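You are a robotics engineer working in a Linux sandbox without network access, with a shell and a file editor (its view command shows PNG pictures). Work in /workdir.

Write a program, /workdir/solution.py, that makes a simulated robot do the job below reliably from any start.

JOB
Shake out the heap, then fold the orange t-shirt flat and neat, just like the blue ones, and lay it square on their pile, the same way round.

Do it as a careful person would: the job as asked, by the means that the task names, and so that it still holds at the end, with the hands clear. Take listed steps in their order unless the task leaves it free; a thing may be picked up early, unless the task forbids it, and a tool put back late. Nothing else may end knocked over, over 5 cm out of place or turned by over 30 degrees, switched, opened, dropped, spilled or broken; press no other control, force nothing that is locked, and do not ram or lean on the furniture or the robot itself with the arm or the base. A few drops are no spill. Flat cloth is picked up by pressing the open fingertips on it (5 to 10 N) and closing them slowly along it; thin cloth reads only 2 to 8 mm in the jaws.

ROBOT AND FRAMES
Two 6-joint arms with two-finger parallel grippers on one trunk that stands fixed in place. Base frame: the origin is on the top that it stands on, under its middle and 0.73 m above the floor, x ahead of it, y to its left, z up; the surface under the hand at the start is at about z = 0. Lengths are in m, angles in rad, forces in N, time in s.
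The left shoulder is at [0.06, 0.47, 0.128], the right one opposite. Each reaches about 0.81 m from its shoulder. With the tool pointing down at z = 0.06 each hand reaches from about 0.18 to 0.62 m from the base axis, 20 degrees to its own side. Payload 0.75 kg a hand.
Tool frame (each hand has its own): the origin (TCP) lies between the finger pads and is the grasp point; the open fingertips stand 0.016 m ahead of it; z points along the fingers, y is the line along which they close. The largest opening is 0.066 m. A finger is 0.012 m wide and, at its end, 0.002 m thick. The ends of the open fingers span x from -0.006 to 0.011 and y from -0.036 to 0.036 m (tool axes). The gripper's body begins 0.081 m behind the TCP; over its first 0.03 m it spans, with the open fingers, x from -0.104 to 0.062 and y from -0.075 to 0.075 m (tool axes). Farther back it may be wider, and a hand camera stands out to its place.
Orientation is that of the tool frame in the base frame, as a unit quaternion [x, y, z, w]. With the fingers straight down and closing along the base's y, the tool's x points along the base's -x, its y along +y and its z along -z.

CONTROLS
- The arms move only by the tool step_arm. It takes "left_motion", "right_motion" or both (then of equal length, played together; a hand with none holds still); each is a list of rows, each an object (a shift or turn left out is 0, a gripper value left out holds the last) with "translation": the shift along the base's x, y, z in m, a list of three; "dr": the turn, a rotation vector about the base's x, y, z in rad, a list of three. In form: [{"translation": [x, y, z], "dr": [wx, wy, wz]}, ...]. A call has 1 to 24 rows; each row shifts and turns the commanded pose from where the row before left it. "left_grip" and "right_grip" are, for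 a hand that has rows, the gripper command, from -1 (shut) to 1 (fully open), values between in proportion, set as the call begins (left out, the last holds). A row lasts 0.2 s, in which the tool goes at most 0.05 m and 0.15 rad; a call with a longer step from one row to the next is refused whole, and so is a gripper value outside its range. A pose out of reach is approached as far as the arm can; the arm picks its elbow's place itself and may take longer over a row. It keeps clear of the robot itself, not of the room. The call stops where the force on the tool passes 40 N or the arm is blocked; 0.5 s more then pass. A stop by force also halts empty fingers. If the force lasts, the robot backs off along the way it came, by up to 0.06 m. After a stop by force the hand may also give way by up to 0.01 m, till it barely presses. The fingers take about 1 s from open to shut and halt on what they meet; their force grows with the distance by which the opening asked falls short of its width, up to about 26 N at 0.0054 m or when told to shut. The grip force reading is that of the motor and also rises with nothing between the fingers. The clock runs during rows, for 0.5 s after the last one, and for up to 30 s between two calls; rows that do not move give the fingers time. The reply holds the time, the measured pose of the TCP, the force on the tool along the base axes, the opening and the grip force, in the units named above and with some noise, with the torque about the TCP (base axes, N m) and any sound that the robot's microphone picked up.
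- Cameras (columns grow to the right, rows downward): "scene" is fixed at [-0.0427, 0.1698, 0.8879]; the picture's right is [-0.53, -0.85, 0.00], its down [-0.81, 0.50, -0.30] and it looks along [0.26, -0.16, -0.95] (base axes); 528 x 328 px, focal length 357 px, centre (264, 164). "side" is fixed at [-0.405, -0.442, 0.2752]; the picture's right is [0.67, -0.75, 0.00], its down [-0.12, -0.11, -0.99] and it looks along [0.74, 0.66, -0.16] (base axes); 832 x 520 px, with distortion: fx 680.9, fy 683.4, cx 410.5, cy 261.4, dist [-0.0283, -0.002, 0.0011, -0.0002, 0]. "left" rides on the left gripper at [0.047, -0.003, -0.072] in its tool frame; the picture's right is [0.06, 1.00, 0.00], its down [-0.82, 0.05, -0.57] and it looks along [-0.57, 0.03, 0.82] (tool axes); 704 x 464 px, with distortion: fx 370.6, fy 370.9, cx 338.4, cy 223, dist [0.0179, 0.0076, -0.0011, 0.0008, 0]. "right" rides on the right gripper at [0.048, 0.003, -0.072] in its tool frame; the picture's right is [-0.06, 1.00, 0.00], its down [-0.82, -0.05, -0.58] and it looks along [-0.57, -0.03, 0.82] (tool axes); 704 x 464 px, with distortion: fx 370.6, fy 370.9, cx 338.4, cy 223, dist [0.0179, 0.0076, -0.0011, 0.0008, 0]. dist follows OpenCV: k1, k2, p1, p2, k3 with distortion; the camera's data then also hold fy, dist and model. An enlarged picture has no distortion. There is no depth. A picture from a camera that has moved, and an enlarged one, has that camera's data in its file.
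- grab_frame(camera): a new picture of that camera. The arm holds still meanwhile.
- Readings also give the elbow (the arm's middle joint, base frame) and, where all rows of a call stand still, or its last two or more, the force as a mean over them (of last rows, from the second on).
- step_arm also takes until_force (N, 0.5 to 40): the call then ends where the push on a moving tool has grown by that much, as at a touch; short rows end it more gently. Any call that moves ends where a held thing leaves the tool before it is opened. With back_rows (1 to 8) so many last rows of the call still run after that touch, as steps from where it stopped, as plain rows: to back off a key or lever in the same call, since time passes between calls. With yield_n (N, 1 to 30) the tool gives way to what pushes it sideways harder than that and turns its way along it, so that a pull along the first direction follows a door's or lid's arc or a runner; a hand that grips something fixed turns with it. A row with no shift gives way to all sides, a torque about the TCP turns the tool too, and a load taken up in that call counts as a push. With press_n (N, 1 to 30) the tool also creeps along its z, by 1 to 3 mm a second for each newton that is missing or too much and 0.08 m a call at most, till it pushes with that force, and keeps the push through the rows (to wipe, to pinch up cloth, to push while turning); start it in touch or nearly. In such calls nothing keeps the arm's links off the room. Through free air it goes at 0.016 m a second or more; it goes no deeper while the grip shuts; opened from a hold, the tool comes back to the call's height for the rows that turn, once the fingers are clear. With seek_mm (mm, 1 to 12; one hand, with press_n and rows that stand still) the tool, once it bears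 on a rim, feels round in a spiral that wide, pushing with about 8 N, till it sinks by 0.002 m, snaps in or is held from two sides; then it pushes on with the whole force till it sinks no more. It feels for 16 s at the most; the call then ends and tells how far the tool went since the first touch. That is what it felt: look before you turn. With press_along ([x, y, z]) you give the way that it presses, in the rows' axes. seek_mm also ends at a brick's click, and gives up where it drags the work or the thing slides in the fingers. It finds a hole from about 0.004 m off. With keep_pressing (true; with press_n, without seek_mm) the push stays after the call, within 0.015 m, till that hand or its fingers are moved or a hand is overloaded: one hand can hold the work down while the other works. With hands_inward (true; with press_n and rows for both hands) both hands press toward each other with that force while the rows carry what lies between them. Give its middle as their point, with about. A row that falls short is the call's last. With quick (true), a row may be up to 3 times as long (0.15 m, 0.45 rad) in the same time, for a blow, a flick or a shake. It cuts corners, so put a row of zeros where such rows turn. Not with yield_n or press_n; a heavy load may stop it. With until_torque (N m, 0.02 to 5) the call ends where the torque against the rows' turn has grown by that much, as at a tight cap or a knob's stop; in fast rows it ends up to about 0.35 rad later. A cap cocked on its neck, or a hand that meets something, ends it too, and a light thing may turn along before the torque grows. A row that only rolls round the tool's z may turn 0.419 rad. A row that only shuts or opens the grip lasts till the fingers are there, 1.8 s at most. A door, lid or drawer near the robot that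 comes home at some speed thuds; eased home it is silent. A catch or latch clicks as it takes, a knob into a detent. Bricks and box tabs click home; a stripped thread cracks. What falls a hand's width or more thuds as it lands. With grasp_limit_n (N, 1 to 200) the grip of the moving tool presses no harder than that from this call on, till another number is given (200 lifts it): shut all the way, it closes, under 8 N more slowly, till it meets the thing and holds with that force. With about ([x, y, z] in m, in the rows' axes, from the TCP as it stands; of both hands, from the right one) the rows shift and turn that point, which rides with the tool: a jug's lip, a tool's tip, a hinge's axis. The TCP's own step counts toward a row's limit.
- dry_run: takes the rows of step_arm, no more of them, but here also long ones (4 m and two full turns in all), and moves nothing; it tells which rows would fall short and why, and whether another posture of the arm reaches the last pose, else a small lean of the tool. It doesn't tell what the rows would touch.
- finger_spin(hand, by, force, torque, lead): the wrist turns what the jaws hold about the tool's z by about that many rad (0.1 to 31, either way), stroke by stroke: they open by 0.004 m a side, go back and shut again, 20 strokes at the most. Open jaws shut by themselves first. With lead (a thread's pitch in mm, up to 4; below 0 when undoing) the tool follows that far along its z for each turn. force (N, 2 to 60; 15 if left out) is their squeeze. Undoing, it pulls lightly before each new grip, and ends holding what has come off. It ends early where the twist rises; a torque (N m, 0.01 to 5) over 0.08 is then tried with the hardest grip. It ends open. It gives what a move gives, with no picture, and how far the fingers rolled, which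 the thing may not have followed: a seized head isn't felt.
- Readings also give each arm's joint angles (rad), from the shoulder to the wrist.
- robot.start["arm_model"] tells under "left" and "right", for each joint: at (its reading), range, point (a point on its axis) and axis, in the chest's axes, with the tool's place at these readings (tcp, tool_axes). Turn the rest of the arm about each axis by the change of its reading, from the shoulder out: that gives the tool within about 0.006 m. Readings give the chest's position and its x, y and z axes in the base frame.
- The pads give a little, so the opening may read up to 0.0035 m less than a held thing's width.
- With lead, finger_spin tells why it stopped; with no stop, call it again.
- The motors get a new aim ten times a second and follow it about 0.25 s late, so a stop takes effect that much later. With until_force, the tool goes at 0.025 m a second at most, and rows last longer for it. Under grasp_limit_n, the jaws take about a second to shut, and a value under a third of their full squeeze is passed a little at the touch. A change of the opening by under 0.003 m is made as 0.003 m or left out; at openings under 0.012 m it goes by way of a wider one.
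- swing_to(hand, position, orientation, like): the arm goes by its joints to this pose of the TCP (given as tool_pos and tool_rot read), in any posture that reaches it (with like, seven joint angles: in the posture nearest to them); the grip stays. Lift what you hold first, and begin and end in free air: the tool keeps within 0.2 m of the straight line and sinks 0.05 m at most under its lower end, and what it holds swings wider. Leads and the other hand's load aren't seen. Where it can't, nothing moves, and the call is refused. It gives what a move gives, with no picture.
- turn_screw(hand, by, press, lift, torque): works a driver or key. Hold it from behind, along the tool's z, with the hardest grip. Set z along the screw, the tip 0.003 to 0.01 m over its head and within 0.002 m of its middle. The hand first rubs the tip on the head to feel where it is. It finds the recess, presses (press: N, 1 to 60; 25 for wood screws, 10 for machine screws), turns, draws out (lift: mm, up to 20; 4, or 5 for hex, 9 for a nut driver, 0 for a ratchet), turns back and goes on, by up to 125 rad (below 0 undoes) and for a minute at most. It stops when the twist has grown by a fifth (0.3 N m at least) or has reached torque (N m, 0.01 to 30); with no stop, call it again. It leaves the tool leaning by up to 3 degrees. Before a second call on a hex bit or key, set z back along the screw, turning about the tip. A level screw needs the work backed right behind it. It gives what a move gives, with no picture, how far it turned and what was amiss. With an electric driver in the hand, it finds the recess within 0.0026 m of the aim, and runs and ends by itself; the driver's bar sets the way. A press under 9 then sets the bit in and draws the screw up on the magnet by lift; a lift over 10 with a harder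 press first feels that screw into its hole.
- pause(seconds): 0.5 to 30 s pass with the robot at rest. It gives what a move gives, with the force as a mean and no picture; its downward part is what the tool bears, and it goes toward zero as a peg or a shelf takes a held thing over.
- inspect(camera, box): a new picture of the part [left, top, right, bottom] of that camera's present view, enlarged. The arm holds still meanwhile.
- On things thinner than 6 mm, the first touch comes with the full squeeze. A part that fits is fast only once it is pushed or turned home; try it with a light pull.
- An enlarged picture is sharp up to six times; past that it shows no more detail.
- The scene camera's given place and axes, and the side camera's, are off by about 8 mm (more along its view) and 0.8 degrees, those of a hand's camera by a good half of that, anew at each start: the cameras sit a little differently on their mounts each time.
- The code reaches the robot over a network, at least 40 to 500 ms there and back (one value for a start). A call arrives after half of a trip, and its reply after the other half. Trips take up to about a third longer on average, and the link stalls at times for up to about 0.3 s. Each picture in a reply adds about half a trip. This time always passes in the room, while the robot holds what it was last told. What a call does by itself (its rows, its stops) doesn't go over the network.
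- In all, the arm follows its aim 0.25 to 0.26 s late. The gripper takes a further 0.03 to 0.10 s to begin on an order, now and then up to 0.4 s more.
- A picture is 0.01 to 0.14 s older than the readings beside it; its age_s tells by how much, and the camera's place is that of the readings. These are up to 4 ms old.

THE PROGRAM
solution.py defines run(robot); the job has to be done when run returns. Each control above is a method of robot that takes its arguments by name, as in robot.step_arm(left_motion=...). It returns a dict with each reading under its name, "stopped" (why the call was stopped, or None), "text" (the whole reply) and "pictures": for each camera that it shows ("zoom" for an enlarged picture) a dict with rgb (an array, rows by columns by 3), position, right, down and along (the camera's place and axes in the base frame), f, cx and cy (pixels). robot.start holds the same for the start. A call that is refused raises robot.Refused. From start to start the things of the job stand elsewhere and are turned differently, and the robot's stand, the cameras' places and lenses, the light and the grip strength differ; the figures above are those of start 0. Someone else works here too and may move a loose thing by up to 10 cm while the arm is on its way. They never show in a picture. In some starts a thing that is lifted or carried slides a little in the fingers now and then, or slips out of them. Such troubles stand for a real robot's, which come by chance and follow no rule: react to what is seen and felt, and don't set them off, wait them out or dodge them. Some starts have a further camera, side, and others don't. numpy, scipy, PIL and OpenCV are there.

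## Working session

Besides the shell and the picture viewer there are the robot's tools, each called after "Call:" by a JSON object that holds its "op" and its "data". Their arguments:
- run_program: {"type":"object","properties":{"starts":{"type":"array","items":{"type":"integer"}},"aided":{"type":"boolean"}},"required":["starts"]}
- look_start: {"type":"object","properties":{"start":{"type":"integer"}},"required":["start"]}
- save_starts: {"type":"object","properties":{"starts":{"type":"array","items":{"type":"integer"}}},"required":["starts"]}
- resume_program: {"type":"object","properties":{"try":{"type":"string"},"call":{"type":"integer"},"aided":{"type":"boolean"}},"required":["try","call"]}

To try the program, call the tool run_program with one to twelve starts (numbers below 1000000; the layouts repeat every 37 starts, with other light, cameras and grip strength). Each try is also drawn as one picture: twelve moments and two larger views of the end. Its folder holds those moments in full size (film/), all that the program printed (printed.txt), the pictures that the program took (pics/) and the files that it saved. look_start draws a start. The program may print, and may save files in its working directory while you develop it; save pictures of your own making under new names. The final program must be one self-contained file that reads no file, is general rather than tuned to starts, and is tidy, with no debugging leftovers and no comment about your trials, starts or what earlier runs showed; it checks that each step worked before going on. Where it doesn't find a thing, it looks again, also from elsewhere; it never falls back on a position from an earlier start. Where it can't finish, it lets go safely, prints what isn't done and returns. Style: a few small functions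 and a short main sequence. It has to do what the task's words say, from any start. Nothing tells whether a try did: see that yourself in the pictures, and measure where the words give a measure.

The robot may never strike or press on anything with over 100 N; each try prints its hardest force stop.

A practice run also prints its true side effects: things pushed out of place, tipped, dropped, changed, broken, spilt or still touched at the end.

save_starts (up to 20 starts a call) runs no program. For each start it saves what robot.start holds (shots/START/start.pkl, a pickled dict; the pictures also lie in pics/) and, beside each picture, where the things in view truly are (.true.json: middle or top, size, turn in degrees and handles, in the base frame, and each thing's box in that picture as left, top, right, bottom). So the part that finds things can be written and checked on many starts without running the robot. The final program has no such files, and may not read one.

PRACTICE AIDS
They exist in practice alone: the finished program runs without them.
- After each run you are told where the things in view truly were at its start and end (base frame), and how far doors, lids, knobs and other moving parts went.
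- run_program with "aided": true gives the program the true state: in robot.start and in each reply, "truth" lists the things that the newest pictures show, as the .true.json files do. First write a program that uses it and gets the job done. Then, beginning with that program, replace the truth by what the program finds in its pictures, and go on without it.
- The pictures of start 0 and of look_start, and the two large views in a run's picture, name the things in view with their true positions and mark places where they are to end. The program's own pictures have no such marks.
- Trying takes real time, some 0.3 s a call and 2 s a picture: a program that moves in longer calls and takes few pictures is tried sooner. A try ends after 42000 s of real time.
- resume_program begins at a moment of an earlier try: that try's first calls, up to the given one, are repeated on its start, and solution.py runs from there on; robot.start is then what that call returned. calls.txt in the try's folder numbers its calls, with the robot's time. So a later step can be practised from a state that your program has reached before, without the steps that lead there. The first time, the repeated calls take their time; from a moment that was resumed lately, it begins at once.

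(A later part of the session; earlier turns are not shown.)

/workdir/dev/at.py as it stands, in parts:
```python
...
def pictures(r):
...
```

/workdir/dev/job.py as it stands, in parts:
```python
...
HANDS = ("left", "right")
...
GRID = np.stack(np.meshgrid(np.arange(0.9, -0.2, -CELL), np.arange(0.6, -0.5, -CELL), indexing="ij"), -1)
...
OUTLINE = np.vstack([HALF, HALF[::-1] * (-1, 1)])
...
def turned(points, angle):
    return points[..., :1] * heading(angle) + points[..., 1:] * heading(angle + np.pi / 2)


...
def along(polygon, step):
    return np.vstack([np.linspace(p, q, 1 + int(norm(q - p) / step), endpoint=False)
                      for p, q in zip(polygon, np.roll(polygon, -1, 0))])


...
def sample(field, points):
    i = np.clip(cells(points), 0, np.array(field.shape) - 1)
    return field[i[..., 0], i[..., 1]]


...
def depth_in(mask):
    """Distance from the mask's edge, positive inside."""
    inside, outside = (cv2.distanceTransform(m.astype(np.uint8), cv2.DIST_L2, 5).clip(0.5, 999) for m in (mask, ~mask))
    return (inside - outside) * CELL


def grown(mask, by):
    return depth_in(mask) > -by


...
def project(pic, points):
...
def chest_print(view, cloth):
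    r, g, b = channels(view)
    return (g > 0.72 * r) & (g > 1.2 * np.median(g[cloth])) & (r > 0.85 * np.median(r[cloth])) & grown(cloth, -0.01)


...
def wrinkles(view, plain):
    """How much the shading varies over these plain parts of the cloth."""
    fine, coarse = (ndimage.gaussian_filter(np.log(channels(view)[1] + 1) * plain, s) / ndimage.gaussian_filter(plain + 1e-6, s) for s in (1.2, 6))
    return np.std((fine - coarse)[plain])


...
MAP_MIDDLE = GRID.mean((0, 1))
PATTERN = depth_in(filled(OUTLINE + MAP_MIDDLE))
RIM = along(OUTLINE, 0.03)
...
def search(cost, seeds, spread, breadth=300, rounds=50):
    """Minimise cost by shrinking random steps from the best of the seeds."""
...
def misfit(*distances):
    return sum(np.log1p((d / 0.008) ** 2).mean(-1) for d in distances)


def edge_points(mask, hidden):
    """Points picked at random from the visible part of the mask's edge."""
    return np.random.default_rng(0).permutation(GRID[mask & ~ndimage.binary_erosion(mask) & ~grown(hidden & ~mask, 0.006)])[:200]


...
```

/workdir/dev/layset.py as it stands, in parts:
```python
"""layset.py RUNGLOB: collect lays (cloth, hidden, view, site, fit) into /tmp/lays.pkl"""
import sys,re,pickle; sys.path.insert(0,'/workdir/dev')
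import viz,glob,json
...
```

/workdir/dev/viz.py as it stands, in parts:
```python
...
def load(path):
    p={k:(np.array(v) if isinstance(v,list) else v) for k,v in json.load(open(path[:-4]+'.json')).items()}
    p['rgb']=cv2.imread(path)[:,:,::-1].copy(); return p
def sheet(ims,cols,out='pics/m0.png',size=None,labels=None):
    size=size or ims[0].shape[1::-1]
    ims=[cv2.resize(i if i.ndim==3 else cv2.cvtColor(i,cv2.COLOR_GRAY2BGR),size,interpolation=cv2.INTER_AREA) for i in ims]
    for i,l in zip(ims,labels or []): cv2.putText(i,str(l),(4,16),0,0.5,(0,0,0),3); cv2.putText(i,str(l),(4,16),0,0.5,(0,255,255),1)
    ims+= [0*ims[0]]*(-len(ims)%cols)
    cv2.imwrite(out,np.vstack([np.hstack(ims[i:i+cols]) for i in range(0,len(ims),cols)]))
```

```bash
cd /workdir; cat > dev/layst.py <<'E'
import sys,pickle; sys.path.insert(0,'/workdir/dev')
import viz
from job import *
D=pickle.load(open('/tmp/lays.pkl','rb'))
for d in D:
    cloth,hidden=d['cloth'],d['hidden']
    edge,outside=edge_points(cloth,hidden)[:130],np.maximum(-depth_in(cloth|hidden),0)
    def sc(p): return 1+p[...,None,3:5]
    def pl(p,q): return turned(q*sc(p),p[...,2:3])+p[...,None,:2]
    def cost(p):
        q=turned(edge-p[...,None,:2],-p[...,2:3])/sc(p)
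        return misfit(sample(PATTERN,q+MAP_MIDDLE),sample(outside,pl(p,RIM)))
    s=np.tile([*d['fit'][:3],0,0],(20,1))
    p0,c0=search(cost,s,[.005,.005,.03,0,0],20,30)
    p1,c1=search(cost,s,[.005,.005,.03,0,0.02],20,30)
    plain=grown(cloth&~hidden,-0.016)&~grown(chest_print(d['view'],cloth),0.008)
    q=turned(GRID-p1[:2],-p1[2]); body=(abs(q[...,0])<0.13)&(norm(q-(0,-0.23),axis=2)>0.09)
    w=wrinkles(d['view'],plain&body)
    missing=np.maximum(-sample(depth_in(cloth|hidden),pl(p1,RIM)),0); m=(missing/np.where(RIM[:,1]>0,0.024,0.014))[abs(RIM[:,0])<0.13].max()
    d.update(p1=p1,c1=c1,c0=c0,w=w,m=m,rim=pl(p1,along(OUTLINE,0.02)))
    print(d['name'],d['site'][2][0],d['hold'],'pr' if d['pr'] else '  ','cost %.2f flaw %.2f | c0 %.2f c1 %.2f st %.3f miss %.2f wr %.3f'%(d['cost'],d['flaw'],c0,c1,p1[4],m,w))
pickle.dump(D,open('/tmp/lays2.pkl','wb'))
E
timeout 500 python3 dev/layst.py
```

```text
045_113#111 l ['True', '0.356']    cost 0.57 flaw 1.64 | c0 0.57 c1 0.46 st -0.030 miss 1.36 wr 0.026
045_113#115 l ['True', '0.356']    cost 0.49 flaw 0.98 | c0 0.49 c1 0.38 st -0.029 miss 0.53 wr 0.023
045_113#140 l ['True', '0.36']    cost 0.53 flaw 1.05 | c0 0.52 c1 0.52 st -0.003 miss 0.98 wr 0.030
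045_121#49 r ['True', '0.351']    cost 0.16 flaw 0.33 | c0 0.16 c1 0.15 st -0.001 miss 0.33 wr 0.012
045_121#186 l ['True', '0.354']    cost 0.92 flaw 1.85 | c0 0.90 c1 0.54 st -0.075 miss 0.29 wr 0.016
045_121#217 l ['True', '0.347']    cost 0.48 flaw 0.95 | c0 0.48 c1 0.30 st -0.033 miss 0.56 wr 0.022
045_121#221 l ['True', '0.347']    cost 0.42 flaw 0.84 | c0 0.42 c1 0.41 st 0.009 miss 0.33 wr 0.024
045_121#252 l ['True', '0.347']    cost 0.64 flaw 1.28 | c0 0.64 c1 0.33 st -0.051 miss 0.00 wr 0.030
045_124#84 r ['True', '0.34']    cost 0.82 flaw 1.64 | c0 0.82 c1 0.82 st -0.000 miss 0.79 wr 0.052
045_124#115 r ['True', '0.349']    cost 0.58 flaw 1.16 | c0 0.58 c1 0.50 st 0.075 miss 0.39 wr 0.023
045_124#146 r ['True', '0.346']    cost 0.59 flaw 1.17 | c0 0.59 c1 0.49 st 0.084 miss 0.50 wr 0.030
045_124#202 l ['True', '0.317']    cost 0.14 flaw 0.29 | c0 0.15 c1 0.12 st 0.019 miss 0.00 wr 0.050
045_124#280 l ['True', '0.348']    cost 0.05 flaw 0.11 | c0 0.05 c1 0.05 st 0.010 miss 0.00 wr 0.016
045_125#49 r ['True', '0.324'] pr cost 0.83 flaw 1.81 | c0 0.84 c1 0.79 st -0.021 miss 1.53 wr 0.058
045_125#65 r ['True', '0.339']    cost 0.84 flaw 1.68 | c0 0.82 c1 0.77 st -0.061 miss 0.96 wr 0.018
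045_125#69 r ['True', '0.339']    cost 0.15 flaw 0.29 | c0 0.14 c1 0.15 st 0.001 miss 0.24 wr 0.018
045_127#64 r ['True', '0.34']    cost 0.89 flaw 1.78 | c0 0.89 c1 0.60 st -0.044 miss 0.07 wr 0.040
045_127#165 r ['True', '0.322']    cost 0.44 flaw 1.22 | c0 0.44 c1 0.38 st -0.036 miss 1.42 wr 0.022
045_128#81 l ['True', '0.356']    cost 0.66 flaw 1.33 | c0 0.66 c1 0.29 st -0.044 miss 0.44 wr 0.023
045_128#106 l ['True', '0.355']    cost 1.06 flaw 2.12 | c0 1.06 c1 0.62 st -0.053 miss 0.50 wr 0.049
045_128#138 l ['True', '0.341']    cost 0.59 flaw 1.18 | c0 0.59 c1 0.23 st -0.040 miss 0.50 wr 0.084
045_128#163 l ['True', '0.339']    cost 0.72 flaw 1.44 | c0 0.72 c1 0.35 st -0.036 miss 0.50 wr 0.044
045_128#188 l ['True', '0.355']    cost 0.62 flaw 1.24 | c0 0.59 c1 0.36 st -0.037 miss 0.67 wr 0.044
045_136#46 r ['True', '0.321']    cost 0.42 flaw 0.85 | c0 0.42 c1 0.12 st -0.057 miss 0.14 wr 0.024
045_136#77 r ['True', '0.36']    cost 0.13 flaw 0.26 | c0 0.13 c1 0.06 st 0.016 miss 0.07 wr 0.031
045_136#120 r ['True', '0.318']    cost 0.63 flaw 1.27 | c0 0.67 c1 0.60 st -0.020 miss 0.22 wr 0.027
045_136#148 r ['True', '0.354']    cost 0.11 flaw 0.21 | c0 0.10 c1 0.07 st 0.011 miss 0.13 wr 0.044
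045_138#40 r ['True', '0.349']    cost 0.52 flaw 1.03 | c0 0.51 c1 0.51 st 0.001 miss 0.36 wr 0.051
045_138#44 r ['True', '0.349']    cost 0.33 flaw 0.65 | c0 0.33 c1 0.32 st 0.012 miss 0.13 wr 0.040
045_138#69 r ['True', '0.35']    cost 0.70 flaw 1.39 | c0 0.70 c1 0.54 st 0.032 miss 0.24 wr 0.037
045_138#73 r ['True', '0.35']    cost 0.16 flaw 0.33 | c0 0.16 c1 0.16 st 0.002 miss 0.13 wr 0.036
045_142#132 l ['True', '0.371']    cost 0.47 flaw 0.93 | c0 0.46 c1 0.41 st 0.023 miss 0.13 wr 0.052
045_142#157 l ['True', '0.35']    cost 0.22 flaw 0.53 | c0 0.22 c1 0.17 st -0.014 miss 0.39 wr 0.045
045_144#40 r ['True', '0.374']    cost 0.56 flaw 1.13 | c0 0.56 c1 0.19 st -0.038 miss 0.24 wr 0.014
045_144#65 r ['True', '0.346']    cost 0.22 flaw 0.44 | c0 0.22 c1 0.13 st -0.021 miss 0.21 wr 0.025
045_144#242 r ['True', '0.351']    cost 0.26 flaw 0.52 | c0 0.23 c1 0.21 st 0.008 miss 0.07 wr 0.018
045_145#113 l ['True', '0.354']    cost 0.17 flaw 0.36 | c0 5.41 c1 5.37 st 0.037 miss 4.04 wr 0.061
045_147#154 r ['True', '0.349']    cost 0.08 flaw 0.33 | c0 0.08 c1 0.08 st -0.001 miss 0.33 wr 0.017
046_148#70 r ['True', '0.334']    cost 0.17 flaw 0.53 | c0 0.17 c1 0.11 st -0.021 miss 0.24 wr 0.020
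046_150#82 r ['False', '0.399']    cost 0.30 flaw 0.64 | c0 0.30 c1 0.30 st 0.000 miss 0.39 wr 0.012
046_153#41 l ['False', '0.382']    cost 0.27 flaw 0.54 | c0 0.27 c1 0.07 st 0.028 miss 0.13 wr 0.014
046_155#50 r ['False', '0.372']    cost 0.19 flaw 0.50 | c0 0.19 c1 0.09 st -0.028 miss 0.00 wr 0.045
046_155#94 r ['False', '0.403']    cost 0.43 flaw 0.86 | c0 0.14 c1 0.07 st 0.031 miss 0.13 wr 0.024
046_155#98 r ['False', '0.403']    cost 0.51 flaw 1.01 | c0 0.18 c1 0.12 st 0.024 miss 0.07 wr 0.025
046_155#114 r ['False', '0.396'] pr cost 0.24 flaw 0.48 | c0 0.30 c1 0.28 st -0.014 miss 0.00 wr 0.021
046_155#130 r ['False', '0.394']    cost 0.25 flaw 0.51 | c0 0.22 c1 0.20 st 0.014 miss 0.00 wr 0.027
046_158#61 l ['True', '0.322']    cost 0.49 flaw 0.98 | c0 0.49 c1 0.34 st -0.027 miss 0.21 wr 0.061
046_158#74 l ['False', '0.391'] pr cost 0.42 flaw 0.85 | c0 0.42 c1 0.36 st -0.016 miss 0.24 wr 0.036
046_158#87 l ['False', '0.395']    cost 0.13 flaw 0.26 | c0 0.13 c1 0.08 st 0.016 miss 0.07 wr 0.031
046_161#41 r ['False', '0.358']    cost 0.68 flaw 1.35 | c0 0.67 c1 0.62 st -0.039 miss 0.96 wr 0.032
046_161#54 r ['False', '0.397'] pr cost 0.19 flaw 0.81 | c0 0.19 c1 0.19 st 0.006 miss 0.67 wr 0.020
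046_161#67 r ['False', '0.399']    cost 0.21 flaw 0.44 | c0 0.21 c1 0.20 st 0.006 miss 0.44 wr 0.017
046_164#41 r ['False', '0.38']    cost 0.50 flaw 1.01 | c0 0.50 c1 0.50 st 0.003 miss 0.53 wr 0.015
046_164#45 r ['False', '0.38']    cost 0.65 flaw 1.31 | c0 0.65 c1 0.53 st -0.022 miss 0.36 wr 0.023
046_164#58 r ['False', '0.393'] pr cost 0.38 flaw 0.77 | c0 0.38 c1 0.38 st -0.002 miss 0.50 wr 0.024
046_164#71 r ['False', '0.395']    cost 0.67 flaw 1.34 | c0 0.67 c1 0.63 st -0.012 miss 0.07 wr 0.035
046_164#75 r ['False', '0.395']    cost 0.51 flaw 1.02 | c0 0.51 c1 0.45 st -0.019 miss 0.33 wr 0.033
046_164#88 r ['False', '0.388'] pr cost 0.52 flaw 1.03 | c0 0.52 c1 0.46 st -0.010 miss 0.73 wr 0.024
046_164#101 r ['False', '0.388']    cost 1.01 flaw 2.03 | c0 1.01 c1 0.62 st -0.071 miss 0.84 wr 0.045
046_164#105 r ['False', '0.388']    cost 0.48 flaw 0.97 | c0 0.48 c1 0.48 st -0.006 miss 0.64 wr 0.047
046_164#118 r ['False', '0.388'] pr cost 0.80 flaw 1.60 | c0 0.79 c1 0.58 st -0.033 miss 0.33 wr 0.046
046_165#41 r ['False', '0.381'] pr cost 1.08 flaw 2.17 | c0 1.08 c1 0.78 st -0.063 miss 0.04 wr 0.037
046_165#54 r ['False', '0.348']    cost 0.95 flaw 1.91 | c0 0.96 c1 0.96 st -0.000 miss 0.24 wr 0.052
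046_165#67 r ['False', '0.365'] pr cost 0.68 flaw 1.37 | c0 0.68 c1 0.67 st 0.009 miss 0.64 wr 0.032
046_165#80 r ['True', '0.337']    cost 0.98 flaw 1.96 | c0 0.98 c1 0.90 st -0.023 miss 0.53 wr 0.069
046_165#139 l ['True', '0.342'] pr cost 0.95 flaw 1.91 | c0 0.95 c1 0.94 st -0.023 miss 0.33 wr 0.031
046_165#173 l ['False', '0.397'] pr cost 0.62 flaw 1.24 | c0 0.62 c1 0.32 st -0.038 miss 0.00 wr 0.036
046_165#186 l ['False', '0.372']    cost 0.26 flaw 0.53 | c0 0.26 c1 0.24 st -0.009 miss 0.00 wr 0.060
046_169#102 r ['False', '0.377']    cost 0.40 flaw 0.80 | c0 0.22 c1 0.22 st -0.013 miss 0.50 wr 0.015
046_169#148 l ['False', '0.291'] pr cost 0.51 flaw 1.02 | c0 0.51 c1 0.51 st -0.002 miss 0.14 wr 0.044
046_169#164 l ['False', '0.388']    cost 0.41 flaw 0.81 | c0 0.40 c1 0.27 st 0.044 miss 0.00 wr 0.021
046_178#74 l ['False', '0.385'] pr cost 0.51 flaw 1.03 | c0 0.51 c1 0.33 st -0.077 miss 0.64 wr 0.054
046_178#87 l ['False', '0.382']    cost 0.17 flaw 0.35 | c0 0.17 c1 0.10 st 0.016 miss 0.24 wr 0.026
046_182#88 l ['False', '0.347']    cost 0.84 flaw 1.69 | c0 0.84 c1 0.84 st 0.005 miss 0.64 wr 0.054
046_182#101 l ['False', '0.383'] pr cost 0.45 flaw 0.89 | c0 0.45 c1 0.38 st 0.023 miss 0.13 wr 0.038
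046_182#114 l ['False', '0.397']    cost 0.27 flaw 0.55 | c0 0.27 c1 0.26 st -0.007 miss 0.07 wr 0.029
047_188#54 r ['False', '0.384'] pr cost 0.74 flaw 1.48 | c0 0.74 c1 0.58 st 0.034 miss 0.64 wr 0.038
047_188#67 r ['False', '0.386']    cost 0.69 flaw 1.37 | c0 0.68 c1 0.47 st 0.045 miss 0.53 wr 0.016
047_188#71 r ['False', '0.386']    cost 0.65 flaw 1.30 | c0 0.65 c1 0.34 st 0.049 miss 0.64 wr 0.015
047_188#84 r ['False', '0.399'] pr cost 0.62 flaw 1.24 | c0 0.62 c1 0.37 st 0.038 miss 0.39 wr 0.042
047_188#97 r ['False', '0.406']    cost 0.98 flaw 1.97 | c0 0.98 c1 0.72 st 0.042 miss 0.64 wr 0.015
047_188#101 r ['False', '0.406']    cost 0.59 flaw 1.18 | c0 0.59 c1 0.33 st 0.037 miss 0.64 wr 0.015
047_188#134 l ['True', '0.321']    cost 0.42 flaw 1.50 | c0 0.42 c1 0.33 st 0.024 miss 1.27 wr 0.018
047_188#138 l ['True', '0.321']    cost 0.42 flaw 0.85 | c0 0.42 c1 0.39 st -0.017 miss 0.36 wr 0.027
047_188#155 l ['False', '0.395'] pr cost 0.44 flaw 0.88 | c0 0.43 c1 0.26 st 0.036 miss 0.53 wr 0.043
047_188#168 l ['False', '0.403']    cost 0.36 flaw 0.72 | c0 0.36 c1 0.09 st 0.039 miss 0.07 wr 0.016
047_190#41 l ['False', '0.304'] pr cost 0.62 flaw 1.23 | c0 0.62 c1 0.62 st -0.006 miss 0.07 wr 0.040
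047_190#54 l ['False', '0.384']    cost 0.93 flaw 1.85 | c0 0.92 c1 0.76 st -0.039 miss 0.53 wr 0.046
047_190#58 l ['False', '0.384']    cost 0.81 flaw 1.61 | c0 0.80 c1 0.56 st -0.041 miss 0.07 wr 0.036
047_190#71 l ['False', '0.379'] pr cost 0.51 flaw 1.01 | c0 0.50 c1 0.41 st -0.024 miss 0.24 wr 0.034
047_190#84 l ['False', '0.391']    cost 0.33 flaw 0.66 | c0 0.33 c1 0.33 st 0.002 miss 0.21 wr 0.062
047_190#187 r ['False', '0.378'] pr cost 0.79 flaw 1.57 | c0 0.79 c1 0.75 st -0.017 miss 0.79 wr 0.023
047_190#200 r ['False', '0.395']    cost 0.51 flaw 1.01 | c0 0.50 c1 0.45 st 0.016 miss 0.50 wr 0.020
047_190#204 r ['False', '0.395']    cost 0.50 flaw 1.00 | c0 0.50 c1 0.37 st 0.025 miss 0.36 wr 0.018
047_191#88 l ['False', '0.376'] pr cost 0.38 flaw 0.77 | c0 0.38 c1 0.19 st -0.028 miss 0.07 wr 0.042
047_191#101 l ['False', '0.383']    cost 0.10 flaw 0.20 | c0 0.10 c1 0.07 st 0.011 miss 0.13 wr 0.053
047_194#41 l ['False', '0.355']    cost 0.91 flaw 1.82 | c0 0.91 c1 0.91 st -0.021 miss 0.13 wr 0.068
047_194#122 l ['False', '0.358'] pr cost 0.66 flaw 1.32 | c0 0.66 c1 0.32 st -0.038 miss 0.13 wr 0.042
047_194#135 l ['False', '0.391']    cost 0.21 flaw 0.73 | c0 0.21 c1 0.17 st -0.013 miss 0.53 wr 0.081
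047_197#41 r ['False', '0.363']    cost 0.84 flaw 1.68 | c0 0.83 c1 0.70 st -0.062 miss 0.64 wr 0.023
047_197#54 r ['False', '0.361'] pr cost 0.60 flaw 1.19 | c0 0.60 c1 0.55 st -0.043 miss 0.21 wr 0.041
047_197#80 r ['False', '0.396']    cost 0.87 flaw 1.73 | c0 0.87 c1 0.87 st 0.000 miss 0.07 wr 0.069
047_197#146 l ['False', '0.392']    cost 0.30 flaw 0.61 | c0 0.30 c1 0.19 st 0.018 miss 0.33 wr 0.042
047_200#61 l ['False', '0.374']    cost 0.35 flaw 0.70 | c0 0.34 c1 0.33 st 0.010 miss 0.44 wr 0.053
047_200#65 l ['False', '0.374']    cost 0.32 flaw 0.63 | c0 0.32 c1 0.30 st 0.012 miss 0.44 wr 0.055
047_203#62 l ['False', '0.398']    cost 0.28 flaw 0.56 | c0 0.28 c1 0.10 st 0.027 miss 0.13 wr 0.015
047_207#62 r ['False', '0.362'] pr cost 1.06 flaw 2.12 | c0 1.06 c1 0.86 st -0.032 miss 0.79 wr 0.029
047_207#75 r ['False', '0.386']    cost 0.84 flaw 1.68 | c0 0.84 c1 0.83 st -0.008 miss 0.13 wr 0.042
047_207#88 r ['False', '0.399'] pr cost 0.81 flaw 1.61 | c0 0.80 c1 0.71 st -0.025 miss 0.00 wr 0.033
047_207#101 r ['False', '0.388']    cost 0.63 flaw 1.25 | c0 0.63 c1 0.60 st -0.013 miss 0.07 wr 0.043
047_207#105 r ['False', '0.388']    cost 0.68 flaw 1.37 | c0 0.68 c1 0.66 st -0.010 miss 0.24 wr 0.047
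047_207#118 r ['False', '0.379'] pr cost 0.81 flaw 1.62 | c0 0.80 c1 0.75 st -0.014 miss 0.13 wr 0.030
047_207#185 l ['False', '0.395']    cost 0.13 flaw 0.27 | c0 0.13 c1 0.10 st 0.011 miss 0.24 wr 0.014
047_210#41 l ['False', '0.385']    cost 0.47 flaw 0.93 | c0 0.47 c1 0.37 st -0.020 miss 0.44 wr 0.049
047_210#122 l ['True', '0.321'] pr cost 0.71 flaw 1.42 | c0 0.71 c1 0.52 st -0.062 miss 0.73 wr 0.043
047_210#135 l ['False', '0.388']    cost 0.32 flaw 0.64 | c0 0.32 c1 0.18 st 0.023 miss 0.53 wr 0.015
047_216#102 l ['False', '0.386'] pr cost 0.58 flaw 1.16 | c0 0.58 c1 0.27 st -0.038 miss 0.24 wr 0.090
047_216#115 l ['False', '0.397']    cost 0.44 flaw 0.88 | c0 0.44 c1 0.17 st -0.030 miss 0.13 wr 0.057
047_216#119 l ['False', '0.397']    cost 0.72 flaw 1.50 | c0 0.72 c1 0.47 st -0.031 miss 0.21 wr 0.059
047_216#132 l ['False', '0.403'] pr cost 0.41 flaw 0.81 | c0 0.40 c1 0.40 st 0.004 miss 0.07 wr 0.032
047_216#157 l ['False', '0.397']    cost 0.63 flaw 1.27 | c0 0.63 c1 0.62 st 0.003 miss 0.21 wr 0.021
047_216#161 l ['False', '0.397']    cost 0.35 flaw 0.69 | c0 0.35 c1 0.34 st 0.005 miss 0.13 wr 0.027
047_219#54 l ['False', '0.375']    cost 0.33 flaw 0.66 | c0 0.33 c1 0.28 st -0.016 miss 0.13 wr 0.047
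047_219#87 l ['False', '0.371']    cost 0.71 flaw 1.42 | c0 0.71 c1 0.67 st -0.016 miss 0.24 wr 0.037
047_219#100 l ['False', '0.378'] pr cost 0.90 flaw 1.80 | c0 0.90 c1 0.52 st -0.051 miss 0.36 wr 0.021
047_219#113 l ['False', '0.374']    cost 0.90 flaw 1.80 | c0 0.90 c1 0.81 st -0.031 miss 0.04 wr 0.030
047_219#117 l ['False', '0.374']    cost 0.53 flaw 1.05 | c0 0.52 c1 0.46 st -0.021 miss 0.08 wr 0.047
047_219#143 l ['False', '0.37']    cost 0.16 flaw 0.33 | c0 0.16 c1 0.13 st -0.010 miss 0.13 wr 0.049
047_220#109 l ['True', '0.32']    cost 1.01 flaw 2.02 | c0 1.01 c1 0.54 st -0.103 miss 0.07 wr 0.058
047_220#135 l ['True', '0.296']    cost 0.52 flaw 1.04 | c0 0.52 c1 0.44 st -0.019 miss 0.21 wr 0.042
047_220#148 l ['False', '0.373'] pr cost 0.32 flaw 0.65 | c0 0.32 c1 0.32 st -0.000 miss 0.07 wr 0.049
047_220#161 l ['False', '0.395']    cost 0.10 flaw 0.19 | c0 0.10 c1 0.10 st 0.001 miss 0.00 wr 0.026
```

```bash
cd /workdir; for x in 047_start188:168 047_start188:101 047_start220:161 047_start203:62 047_start207:185 046_start153:41 045_start124:280 045_start147:154 046_start169:164; do r=${x%:*}; n=${x#*:}; echo $x; grep -A2 "^$n grab" runs/$r/log.txt | grep TRUTH | cut -c1-420; done
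```

```text
047_start188:168
   TRUTH {"centre": [0.196, -0.021, 0.008], "corners": [[0.07, -0.236, 0.027], [0.466, -0.106, 0.006], [0.322, 0.253, 0.009], [0.017, 0.216, 0.024]], "top_z": 0.055, "own_corners": [[0.025, 0.214, 0.044], [0.322, 0.253, 0.009], [0.466, -0.106, 0.006], [0.138, -0.153, 0.017]], "lies_open": 0.87, "neck": [0.216, -0.24, 0.002]}
047_start188:101
   TRUTH {"centre": [0.209, 0.02, 0.007], "corners": [[0.01, -0.207, 0.039], [0.332, -0.261, 0.002], [0.473, 0.088, 0.009], [0.089, 0.233, 0.026]], "top_z": 0.055, "own_corners": [[0.323, -0.256, 0.002], [0.017, -0.208, 0.048], [0.16, 0.165, 0.006], [0.472, 0.09, 0.001]], "lies_open": 0.88, "neck": [0.236, 0.235, 0.002]}
047_start220:161
   TRUTH {"centre": [0.218, -0.004, 0.007], "corners": [[0.121, -0.226, 0.035], [0.489, -0.039, 0.003], [0.299, 0.282, 0.005], [0.011, 0.198, 0.021]], "top_z": 0.045, "own_corners": [[0.017, 0.199, 0.028], [0.28, 0.277, 0.002], [0.489, -0.039, 0.003], [0.197, -0.164, 0.012]], "lies_open": 0.83, "neck": [0.267, -0.207, 0.002]}
047_start203:62
   TRUTH {"centre": [0.219, -0.009, 0.008], "corners": [[0.101, -0.208, 0.039], [0.498, -0.054, 0.008], [0.312, 0.276, 0.007], [0.021, 0.204, 0.038]], "top_z": 0.054, "own_corners": [[0.029, 0.21, 0.042], [0.312, 0.276, 0.007], [0.487, -0.059, 0.01], [0.142, -0.12, 0.024]], "lies_open": 0.86, "neck": [0.266, -0.222, 0.002]}
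047_start207:185
   TRUTH {"centre": [0.204, -0.033, 0.009], "corners": [[0.123, -0.253, 0.035], [0.485, -0.094, 0.006], [0.292, 0.249, 0.009], [0.01, 0.205, 0.031]], "top_z": 0.055, "own_corners": [[0.018, 0.197, 0.048], [0.284, 0.246, 0.002], [0.485, -0.094, 0.006], [0.171, -0.162, 0.005]], "lies_open": 0.83, "neck": [0.243, -0.244, 0.002]}
046_start153:41
   TRUTH {"centre": [0.196, -0.023, 0.01], "corners": [[0.086, -0.225, 0.039], [0.467, -0.099, 0.01], [0.304, 0.251, 0.01], [0.013, 0.208, 0.029]], "top_z": 0.063, "own_corners": [[0.026, 0.2, 0.048], [0.304, 0.251, 0.01], [0.467, -0.099, 0.01], [0.149, -0.161, 0.017]], "lies_open": 0.84, "neck": [0.22, -0.237, 0.002]}
045_start124:280
   TRUTH {"centre": [0.199, -0.009, 0.008], "corners": [[0.025, -0.197, 0.027], [0.481, -0.084, 0.001], [0.321, 0.267, 0.002], [0.02, 0.22, 0.029]], "top_z": 0.052, "own_corners": [[0.028, 0.217, 0.037], [0.317, 0.266, 0.012], [0.481, -0.084, 0.001], [0.03, -0.142, 0.038]], "lies_open": 0.9, "neck": [0.235, -0.219, 0.002]}
045_start147:154
   TRUTH {"centre": [0.212, 0.029, 0.007], "corners": [[0.011, -0.176, 0.03], [0.282, -0.26, 0.012], [0.482, 0.076, 0.01], [0.06, 0.241, 0.031]], "top_z": 0.051, "own_corners": [[0.283, -0.257, 0.002], [0.025, -0.164, 0.041], [0.058, 0.19, 0.04], [0.489, 0.052, 0.007]], "lies_open": 0.9, "neck": [0.274, 0.233, 0.002]}
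046_start169:164
   TRUTH {"centre": [0.226, -0.016, 0.006], "corners": [[0.109, -0.231, 0.028], [0.502, -0.087, 0.009], [0.314, 0.261, 0.002], [0.019, 0.207, 0.023]], "top_z": 0.047, "own_corners": [[0.023, 0.203, 0.044], [0.295, 0.243, 0.02], [0.502, -0.087, 0.009], [0.175, -0.171, 0.009]], "lies_open": 0.88, "neck": [0.259, -0.229, 0.002]}
```

```bash
cd /workdir; cat dev/fing.py; cat dev/fg; dev/fg 047; timeout 200 python3 dev/fing.py '047*'
```

```text
"""fing.py GLOB: packet (z=0.015), second spotting and the last picture (z=0.044), with the read TCPs and the aimed line"""
import sys,re,glob,json; sys.path.insert(0,'/workdir/dev')
import viz
from at import pictures
from job import *
ims=[];L=[]
for r in sorted(sum([glob.glob('/workdir/runs/'+g) for g in sys.argv[1].split(',')],[])):
    name=r.split('/')[-1]; P=pictures(name); st=9; off={h:np.zeros(2) for h in HANDS}
    def add(n,z,T=()):
        pic=viz.load(P[n][0]); W=320
        a,b=np.meshgrid(np.linspace(-.17,.17,W),np.linspace(-.16,.18,W)); xy=mid+np.dstack([-b,-a])
        uv=project(pic,np.dstack([xy,np.full(a.shape,z)])).astype('f4')-0.5
        o=cv2.remap(pic['rgb'][:,:,::-1].copy(),uv[...,0],uv[...,1],cv2.INTER_CUBIC)
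        for t,h in zip(T,HANDS): cv2.circle(o,tuple(int(c-W/.34*v) for c,v in zip((W/2,W*.16/.34),(t[:2]-off[h]-mid)[::-1])),2,(0,255,0),-1)
        ims.append(o[:170]); L.append(name[9:]+'#%d'%n)
    for l in open(r+'/log.txt'):
        m=re.match(r'(sight|finger) (\w+) .*\[(.*?)\]',l)
        if m: off[m[2]]=np.array(m[3].split(),float)
        if l.startswith('strip'): kept=None
        if l.startswith('blue') and kept is None: kept=off['left']
        if l.startswith('pile'): off['left']=kept
        if l.startswith('packet'): st=1; mid=np.array(re.search(r'\[(.*?)\]',l)[1].split(),float); add(n,0.015); L[-1]+=' %s'%(100*off['right']).round(1)
        if 'step_arm' in l: T=[np.array(json.loads(p)) for p in re.findall(r' [LR](\[.*?\]) F',l)]
        m=re.match(r'(\d+) grab_frame camera=scene',l)
        if m:
            n=int(m[1])
            if st in(2,3): add(n,0.044,T)
            st+=1
viz.sheet(ims,6,'/workdir/pics/m0.png',labels=L)
#!/bin/bash
for d in /workdir/runs/$1*; do grep -h "^finger\|^packet\|^span 0.1\|left=5 right=5 left_grip=-1.0 right_grip=-1.0 w\|^result" $d/log.txt | sed 's/fill.*//; s/packet \[[^]]*\]/P/; s/finger \(.\)[a-z]* [0-9]* \(\[[^]]*\]\).*/\1\2/; s/.*step_arm.* g=\([0-9.]*\) R.* g=\([0-9.]*\).*/G \1 \2/; s/result \(\[[^]]*\] [-0-9.]*\).*/=> \1/' | tr '\n' ' ' | sed "s/^/${d#*start}: /; s/  */ /g"; echo; done | grep -v '^$'
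188: P 1.75 [0.216 0.25 ] l[0.003 0.014] l[ 0. -0.] G 0.0098 0.0024 P 1.75 [0.218 0.25 ] l[-0.002 0. ] l[ 0.002 -0. ] G 0.0096 0.0053 span 0.146 0.167 0.05 => [-0.005 0.037] 0.2 => [-0.005 -0.002] 0.09 
190: P 1.7 [0.237 0.244] l[-0.004 0.002] l[-0.001 0. ] G 0.0075 0.0024 P 1.72 [0.241 0.243] 
191: P 1.73 [0.229 0.242] l[0.006 0.018] l[-0.001 -0.001] r[-0. -0.008] G 0.0083 0.005 span 0.189 0.16 -0.02 => [0.001 0.046] 0.16 
194: P 1.66 [0.208 0.248] l[-0.011 0.007] G 0.0089 0.0068 span 0.162 0.163 -0.05 => [0.003 0.036] 0.12 => [ 0.001 -0.002] -0.02 
197: P 1.7 [0.21 0.271] r[-0.015 -0.013] l[-0.011 -0.004] r[-0. 0.001] G 0.0064 0.0112 span 0.147 0.159 -0.02 => [0. 0.004] 0.14 
200: P 1.69 [0.219 0.259] l[-0.019 -0.004] r[-0.002 0.003] G 0.0067 0.008 span 0.164 0.165 -0.02 => [0.003 0.005] -0.05 
203: P 1.75 [0.218 0.25 ] l[-0.021 -0.005] G 0.0072 0.0051 span 0.184 0.17 0.01 => [0.006 0.019] 0.02 
207: P 1.73 [0.218 0.274] l[-0.003 -0.006] r[-0.003 -0.018] l[-0.001 0.002] r[-0. 0.001] G 0.0064 0.0102 span 0.165 0.167 0.01 => [-0.003 0.008] 0.14 
210: P 1.73 [0.209 0.265] r[-0.004 -0.007] l[-0.014 -0.013] r[-0.001 0.001] G 0.0062 0.0092 span 0.147 0.161 -0.04 => [ 0.005 -0.006] 0.01 
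216: P 1.66 [0.209 0.251] l[0.015 0.011] l[0.003 0.001] r[0.02 0.021] G 0.0071 0.0092 span 0.145 0.171 -0.01 => [-0.013 -0.001] -0.21 => [-0.006 -0.001] -0.21 
219: P 1.55 [0.235 0.245] r[ 0.019 -0.019] l[-0.01 -0.01] r[-0.003 0.001] G 0.0074 0.0067 span 0.179 0.163 0.04 
```

View /workdir/pics/m0.png

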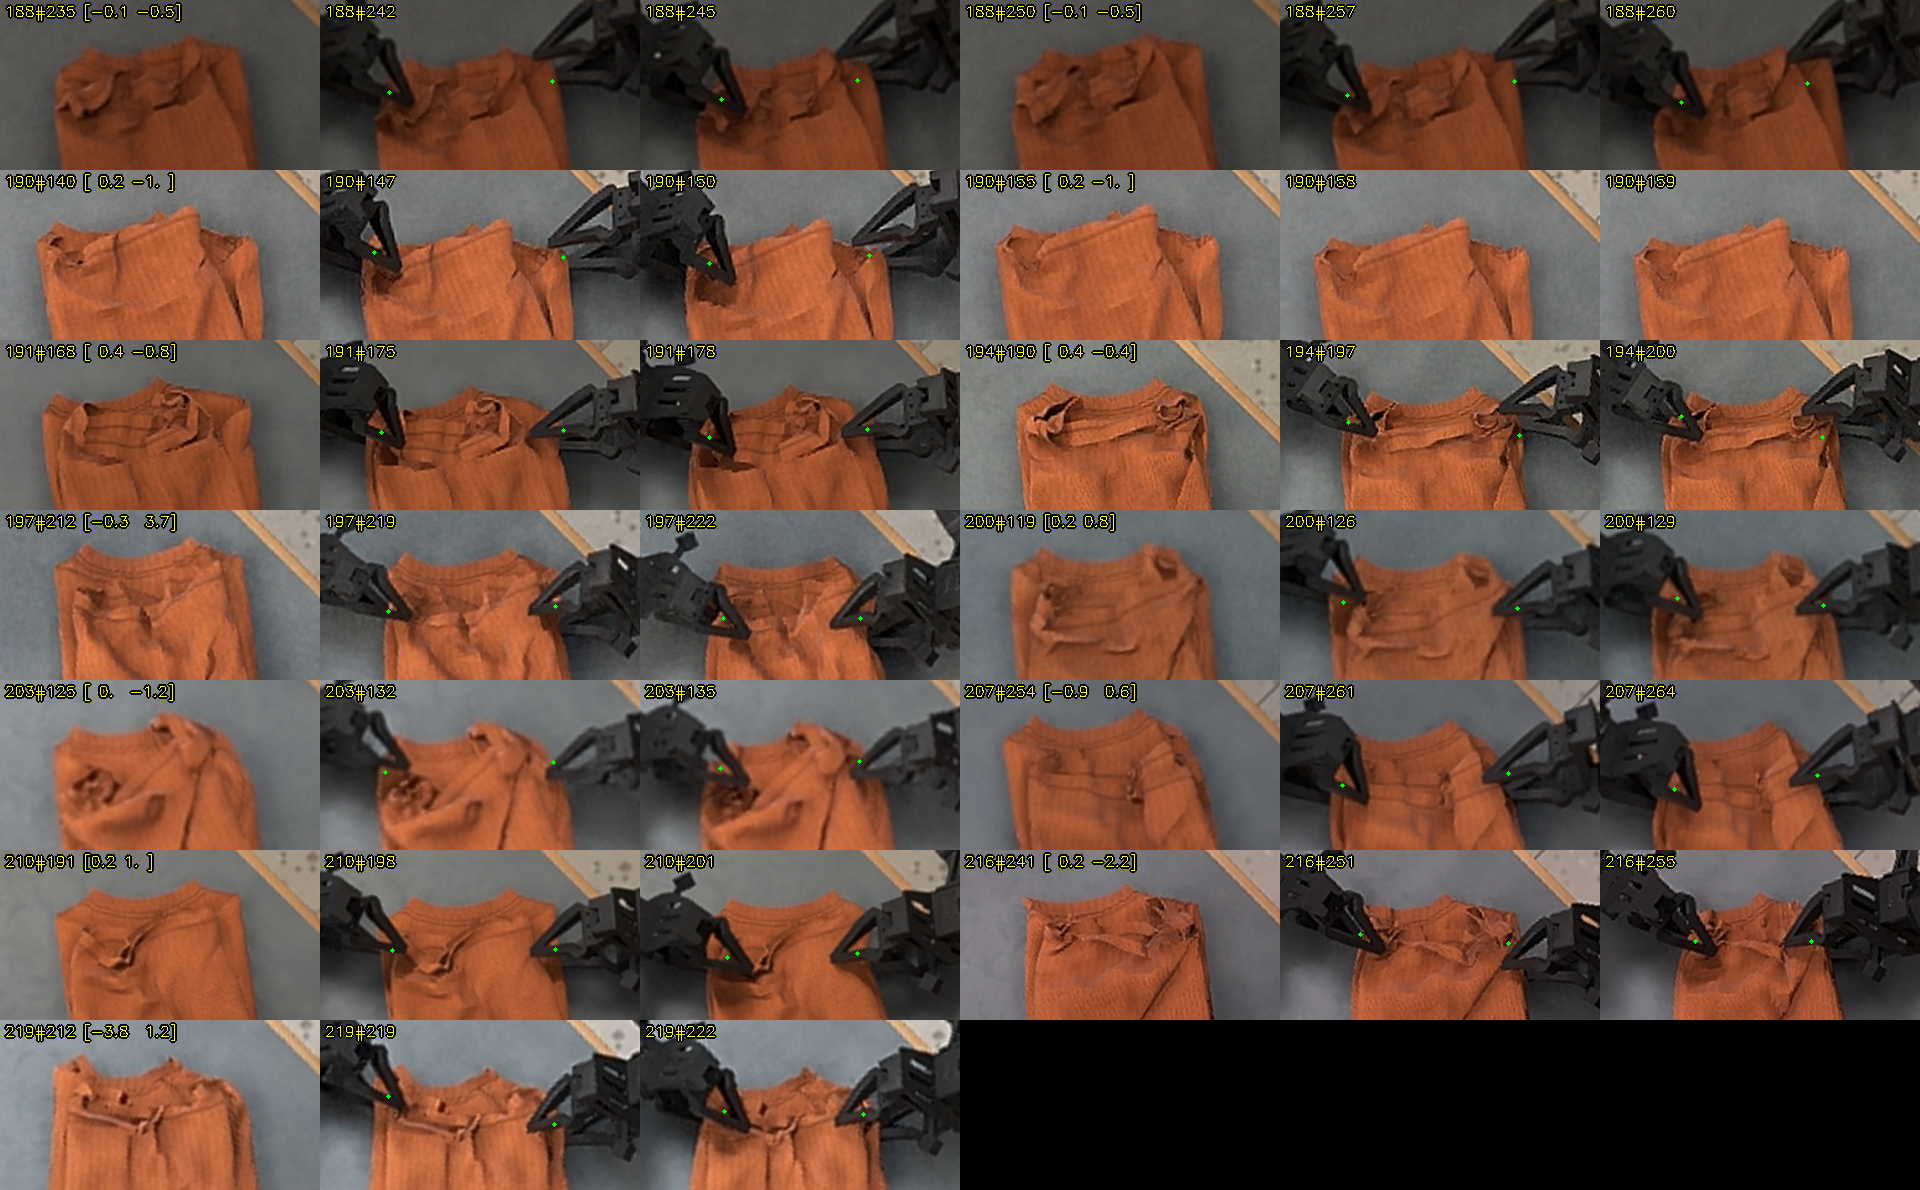

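```bash
cd /workdir; for d in runs/046* runs/047*; do echo -n "${d#*start}: "; grep -h "^way\|^strip\|^packet" $d/log.txt | head -3| sed 's/fill.*//' | tr '\n' ' '; echo; done; cat dev/at.py; dev/lg2 047_191 143 168 | cut -c1-260
```

```text
148: strip [0.159 0.121] -0.17 [0.206 0.486]  way [ 0.022 -0.378] 0.009 packet [ 0.169 -0.18 ] -1.272 [0.221 0.25 ]  
150: strip [0.215 0.147] -0.04 [0.221 0.489]  way [ 0.019 -0.349] -0.003 packet [ 0.265 -0.026] -1.292 [0.223 0.259]  
153: strip [ 0.203 -0.133] -0.06 [0.207 0.499]  way [-0.03  -0.386] 0.029 packet [ 0.251 -0.045] 1.69 [0.214 0.258]  
155: strip [0.183 0.118] -0.2 [0.258 0.494]  strip [0.196 0.125] -0.09 [0.214 0.491]  way [-0.033 -0.368] 0.035 
157: 
158: strip [ 0.191 -0.132] -0.02 [0.222 0.488]  way [ 0.001 -0.38 ] 0.014 packet [ 0.242 -0.061] 1.68 [0.234 0.249]  
161: strip [0.198 0.122] 0.01 [0.194 0.489]  way [ 0.006 -0.366] 0.012 packet [ 0.236 -0.04 ] -1.292 [0.204 0.244]  
164: 
165: strip [ 0.192 -0.13 ] 0.08 [0.217 0.481]  way [-0.002 -0.365] 0.029 packet [ 0.201 -0.136] 1.74 [0.224 0.247]  
169: strip [ 0.198 -0.123] -0.07 [0.218 0.51 ]  way [-0.034 -0.357] 0.003 packet [ 0.249 -0.044] 1.76 [0.228 0.265]  
178: strip [ 0.196 -0.138] -0.12 [0.202 0.492]  way [-0.   -0.37] 0.019 packet [ 0.209 -0.148] 1.66 [0.207 0.256]  
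182: strip [ 0.218 -0.133] 0.04 [0.214 0.482]  way [-0.023 -0.369] 0.054 packet [ 0.26  -0.044] 1.69 [0.216 0.261]  
188: strip [ 0.211 -0.121] -0.03 [0.21  0.499]  way [-0.019 -0.378] 0.031 packet [ 0.248 -0.044] 1.75 [0.216 0.25 ]  
190: strip [ 0.19  -0.121] -0.12 [0.229 0.488]  way [ 0.009 -0.372] -0.007 packet [ 0.248 -0.056] 1.7 [0.237 0.244]  
191: strip [ 0.189 -0.117] 0.03 [0.215 0.486]  way [-0.005 -0.369] 0.033 packet [ 0.233 -0.044] 1.73 [0.229 0.242]  
194: strip [ 0.194 -0.108] 0.22 [0.214 0.481]  way [ 0.01  -0.375] 0.012 packet [ 0.189 -0.189] 1.66 [0.208 0.248]  
197: strip [ 0.2   -0.142] 0.04 [0.208 0.494]  way [-0.014 -0.376] 0.03 packet [ 0.209 -0.165] 1.7 [0.21  0.271]  
200: strip [ 0.2   -0.127] 0.09 [0.212 0.487]  way [ 0.001 -0.366] 0.026 packet [ 0.224 -0.069] 1.69 [0.219 0.259]  
203: strip [ 0.204 -0.127] 0.02 [0.217 0.494]  way [ 0.005 -0.37 ] 0.034 packet [ 0.242 -0.035] 1.75 [0.218 0.25 ]  
207: strip [ 0.2   -0.112] 0.1 [0.211 0.488]  way [ 0.034 -0.373] 0.031 packet [ 0.248 -0.059] 1.73 [0.218 0.274]  
210: strip [ 0.186 -0.136] 0.03 [0.206 0.496]  way [-0.008 -0.372] 0.029 packet [ 0.204 -0.145] 1.73 [0.209 0.265]  
216: strip [ 0.187 -0.114] 0.09 [0.208 0.496]  way [-0.014 -0.368] 0.028 packet [ 0.16  -0.161] 1.66 [0.209 0.251]  
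219: strip [ 0.216 -0.129] 0.2 [0.204 0.475]  way [ 0.012 -0.369] 0.025 packet [ 0.277 -0.061] 1.55 [0.235 0.245]  
220: 
"""at.py cols W half RUN:call,call ... : crops round the true shirt of the pictures taken in these calls"""
import sys,json,re; sys.path.insert(0,'/workdir/dev')
from viz import *
def pictures(r):
    out={};n={};t=None;last=None
    for l in open(f'/workdir/runs/{r}/log.txt'):
        if 'TRUTH' in l:
            t=json.loads(l.split('TRUTH')[1])['centre']
            if last: out[last][1]=t
        m=re.match(r'(\d+) grab_frame camera=(\w+)',l)
        if m:
            n[m[2]]=n.get(m[2],0)+1; fs=sorted(glob.glob(f'/workdir/keep/{r}/*_{m[2]}.png')); last=int(m[1]); out[last]=[fs[min(n[m[2]],len(fs)-1)],t,m[2]]
    return out
if __name__=='__main__':
    cols,W,half=int(sys.argv[1]),int(sys.argv[2]),float(sys.argv[3]); ims=[];L=[]
    for a in sys.argv[4:]:
        r,calls=a.split(':'); r=r.replace('_','_start'); P=pictures(r)
        for i in map(int,calls.split(',')):
            f,c,_=P[i]; p=load(f); c=np.array(c); u,v=project(p,c); s=half*p['f']/np.linalg.norm(c-p['position']); k=W/2/s
            ims.append(cv2.warpAffine(p['rgb'][:,:,::-1].copy(),np.array([[k,0,W/2-k*u],[0,k,W*0.4-k*v]]),(W,int(W*.8)),flags=cv2.INTER_CUBIC)); L.append(f"{r.split('start')[1]}#{i}")
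    sheet(ims,cols,'/workdir/pics/m0.png',labels=L)
143 l=11 r=11 l=0.06 r=0.06 Q L[0.298,0.382,0.191] F[7.5,-1.5,2.0] q=-0.0 n=0 g=0.0353 R[0.287,-0.432,0.194] F[-6.2,-0.1,-5.6] q=-0.0 n=0 g=0.0347
144 l=11 l=1.0 Q L[0.492,0.252,0.429] F[-12.7,4.7,-12.7] q=2.7 n=0 g=0.066
blue [0.577 0.211] [0.204 0.235]
146 l=2 l=1.0 Q L[0.541,0.244,0.428] F[-13.6,5.5,-11.4] q=2.7 n=0 g=0.066
blue [0.576 0.217] [0.203 0.231]
collar [np.float32(0.65),np.float32(1.77),np.float32(0.53),np.float32(0.61)]
148 l=14 Q L[0.645,0.197,0.164] F[2.2,0.3,4.4] q=0.3 n=0 g=0.066
sight left [0.722 0.186] [-0.009  0.013] 0.005
150 l=3 Q L[0.657,0.206,0.120] F[-4.2,0.9,0.9] q=0.3 n=0 g=0.066
sight left [0.722 0.186] [-0.01   0.013] 0.007
152 l=8 Q L[0.561,0.325,0.110] F[14.0,-4.8,1.4] q=1.2 n=0 g=0.066
sight left [0.596 0.353] [-0.022  0.005] 0.015
154 l=6 Q L[0.269,0.423,0.197] F[6.2,-0.8,2.2] q=0.0 n=0 g=0.066
pile [0.565 0.221] 42.2 seen [0.576 0.217] 0.67
156 r=7 r=1.0 Q R[0.190,-0.051,0.094] F[1.0,1.7,4.0] q=1.0 n=0 g=0.0657
157 r=1 R[0.190,-0.050,0.056] F[1.1,3.7,3.8] q=1.0 n=0 g=0.0657
158 r=7 press_n=6 R[0.191,-0.049,0.023] F[0.3,-0.7,11.1] q=1.0 n=0 g=0.066
159 r=14 press_n=6 R[0.238,-0.054,0.023] F[-6.7,-10.9,8.4] q=-1.1 n=0 g=0.0653
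160 r=13 r=1.0 Q R[0.296,-0.427,0.195] F[7.7,0.7,1.7] q=-0.0 n=0 g=0.0657
162 r=7 r=1.0 Q R[0.235,-0.055,0.093] F[1.3,2.7,5.1] q=0.1 n=0 g=0.0657
163 r=1 R[0.234,-0.054,0.056] F[1.4,2.5,4.3] q=0.1 n=0 g=0.0657
164 r=7 press_n=6 R[0.235,-0.051,0.026] F[-1.0,-1.3,11.2] q=0.1 n=0 g=0.0657
165 r=2 press_n=6 R[0.236,-0.053,0.027] F[-6.7,-10.5,8.2] q=-0.1 n=0 g=0.0657
166 r=10 r=1.0 Q R[0.295,-0.426,0.194] F[6.6,0.9,0.5] q=-0.0 n=0 g=0.0657
packet [ 0.233 -0.044] 1.73 [0.229 0.242] fill 0.89
```

```bash
cd /workdir; cat > dev/half.py <<'E'
"""half.py GLOB: strip, drawn-back strip and the packet, as maps"""
import sys,re,glob,json; sys.path.insert(0,'/workdir/dev')
import viz
from at import pictures
from job import *
ims=[];L=[]
for r in sorted(sum([glob.glob('/workdir/runs/'+g) for g in sys.argv[1].split(',')],[])):
    name=r.split('/')[-1]; P=pictures(name); st=0; off={h:np.zeros(2) for h in HANDS}; T=[]
    def add(n,mid,T=()):
        pic=viz.load(P[n][0]); k=900
        a,b=np.meshgrid(np.arange(-.3,.3,1/k),np.arange(-.16,.16,1/k)); xy=mid+np.dstack([-b,-a])
        uv=project(pic,np.dstack([xy,np.full(a.shape,0.012)])).astype('f4')-0.5
        o=cv2.remap(pic['rgb'][:,:,::-1].copy(),uv[...,0],uv[...,1],cv2.INTER_CUBIC); o=np.clip(o*(200/np.percentile(o[...,2],80)),0,255).astype('u1')
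        for t,h in zip(T,HANDS): cv2.circle(o,tuple(int(k*(c-v)) for c,v in zip((.3,.16),(t[:2]-off[h]-mid)[::-1])),3,(0,255,0),-1)
        ims.append(o); L.append(name[9:]+'#%d'%n)
    for l in open(r+'/log.txt'):
        m=re.match(r'(sight|finger) (\w+) .*\[(.*?)\]',l)
        if m and st!=2: off[m[2]]=np.array(m[3].split(),float)
        if l.startswith('strip'): mid=np.array(re.search(r'\[(.*?)\]',l)[1].split(),float); n0=n; st=1
        if 'step_arm' in l and st==1 and 'grip=-1' in l and ' L[' in l and ' R[' in l: n=n0; add(n0,mid,[np.array(json.loads(p)) for p in re.findall(r' [LR](\[.*?\]) F',l)])
        if 'step_arm' in l and st in(1,3):
            if st==3 and 'grip' in l: st=2
            else: T=[np.array(json.loads(p)) for p in re.findall(r' [LR](\[.*?\]) F',l)]
        if l.startswith('way'): mid=mid-(0,0.18*np.sign(mid[1])); add(n,mid,T); st=3; L[-1]+=l.strip()[3:]
        m=re.match(r'(\d+) grab_frame camera=scene',l)
        if m:
            n=int(m[1])
            if st==2: add(n,mid,T); st=0
viz.sheet(ims,3,'/workdir/pics/m0.png',labels=L)
E
timeout 200 python3 dev/half.py '047*188,047*190,047*191,047*203,047*207'
```

```text
(no output)
```

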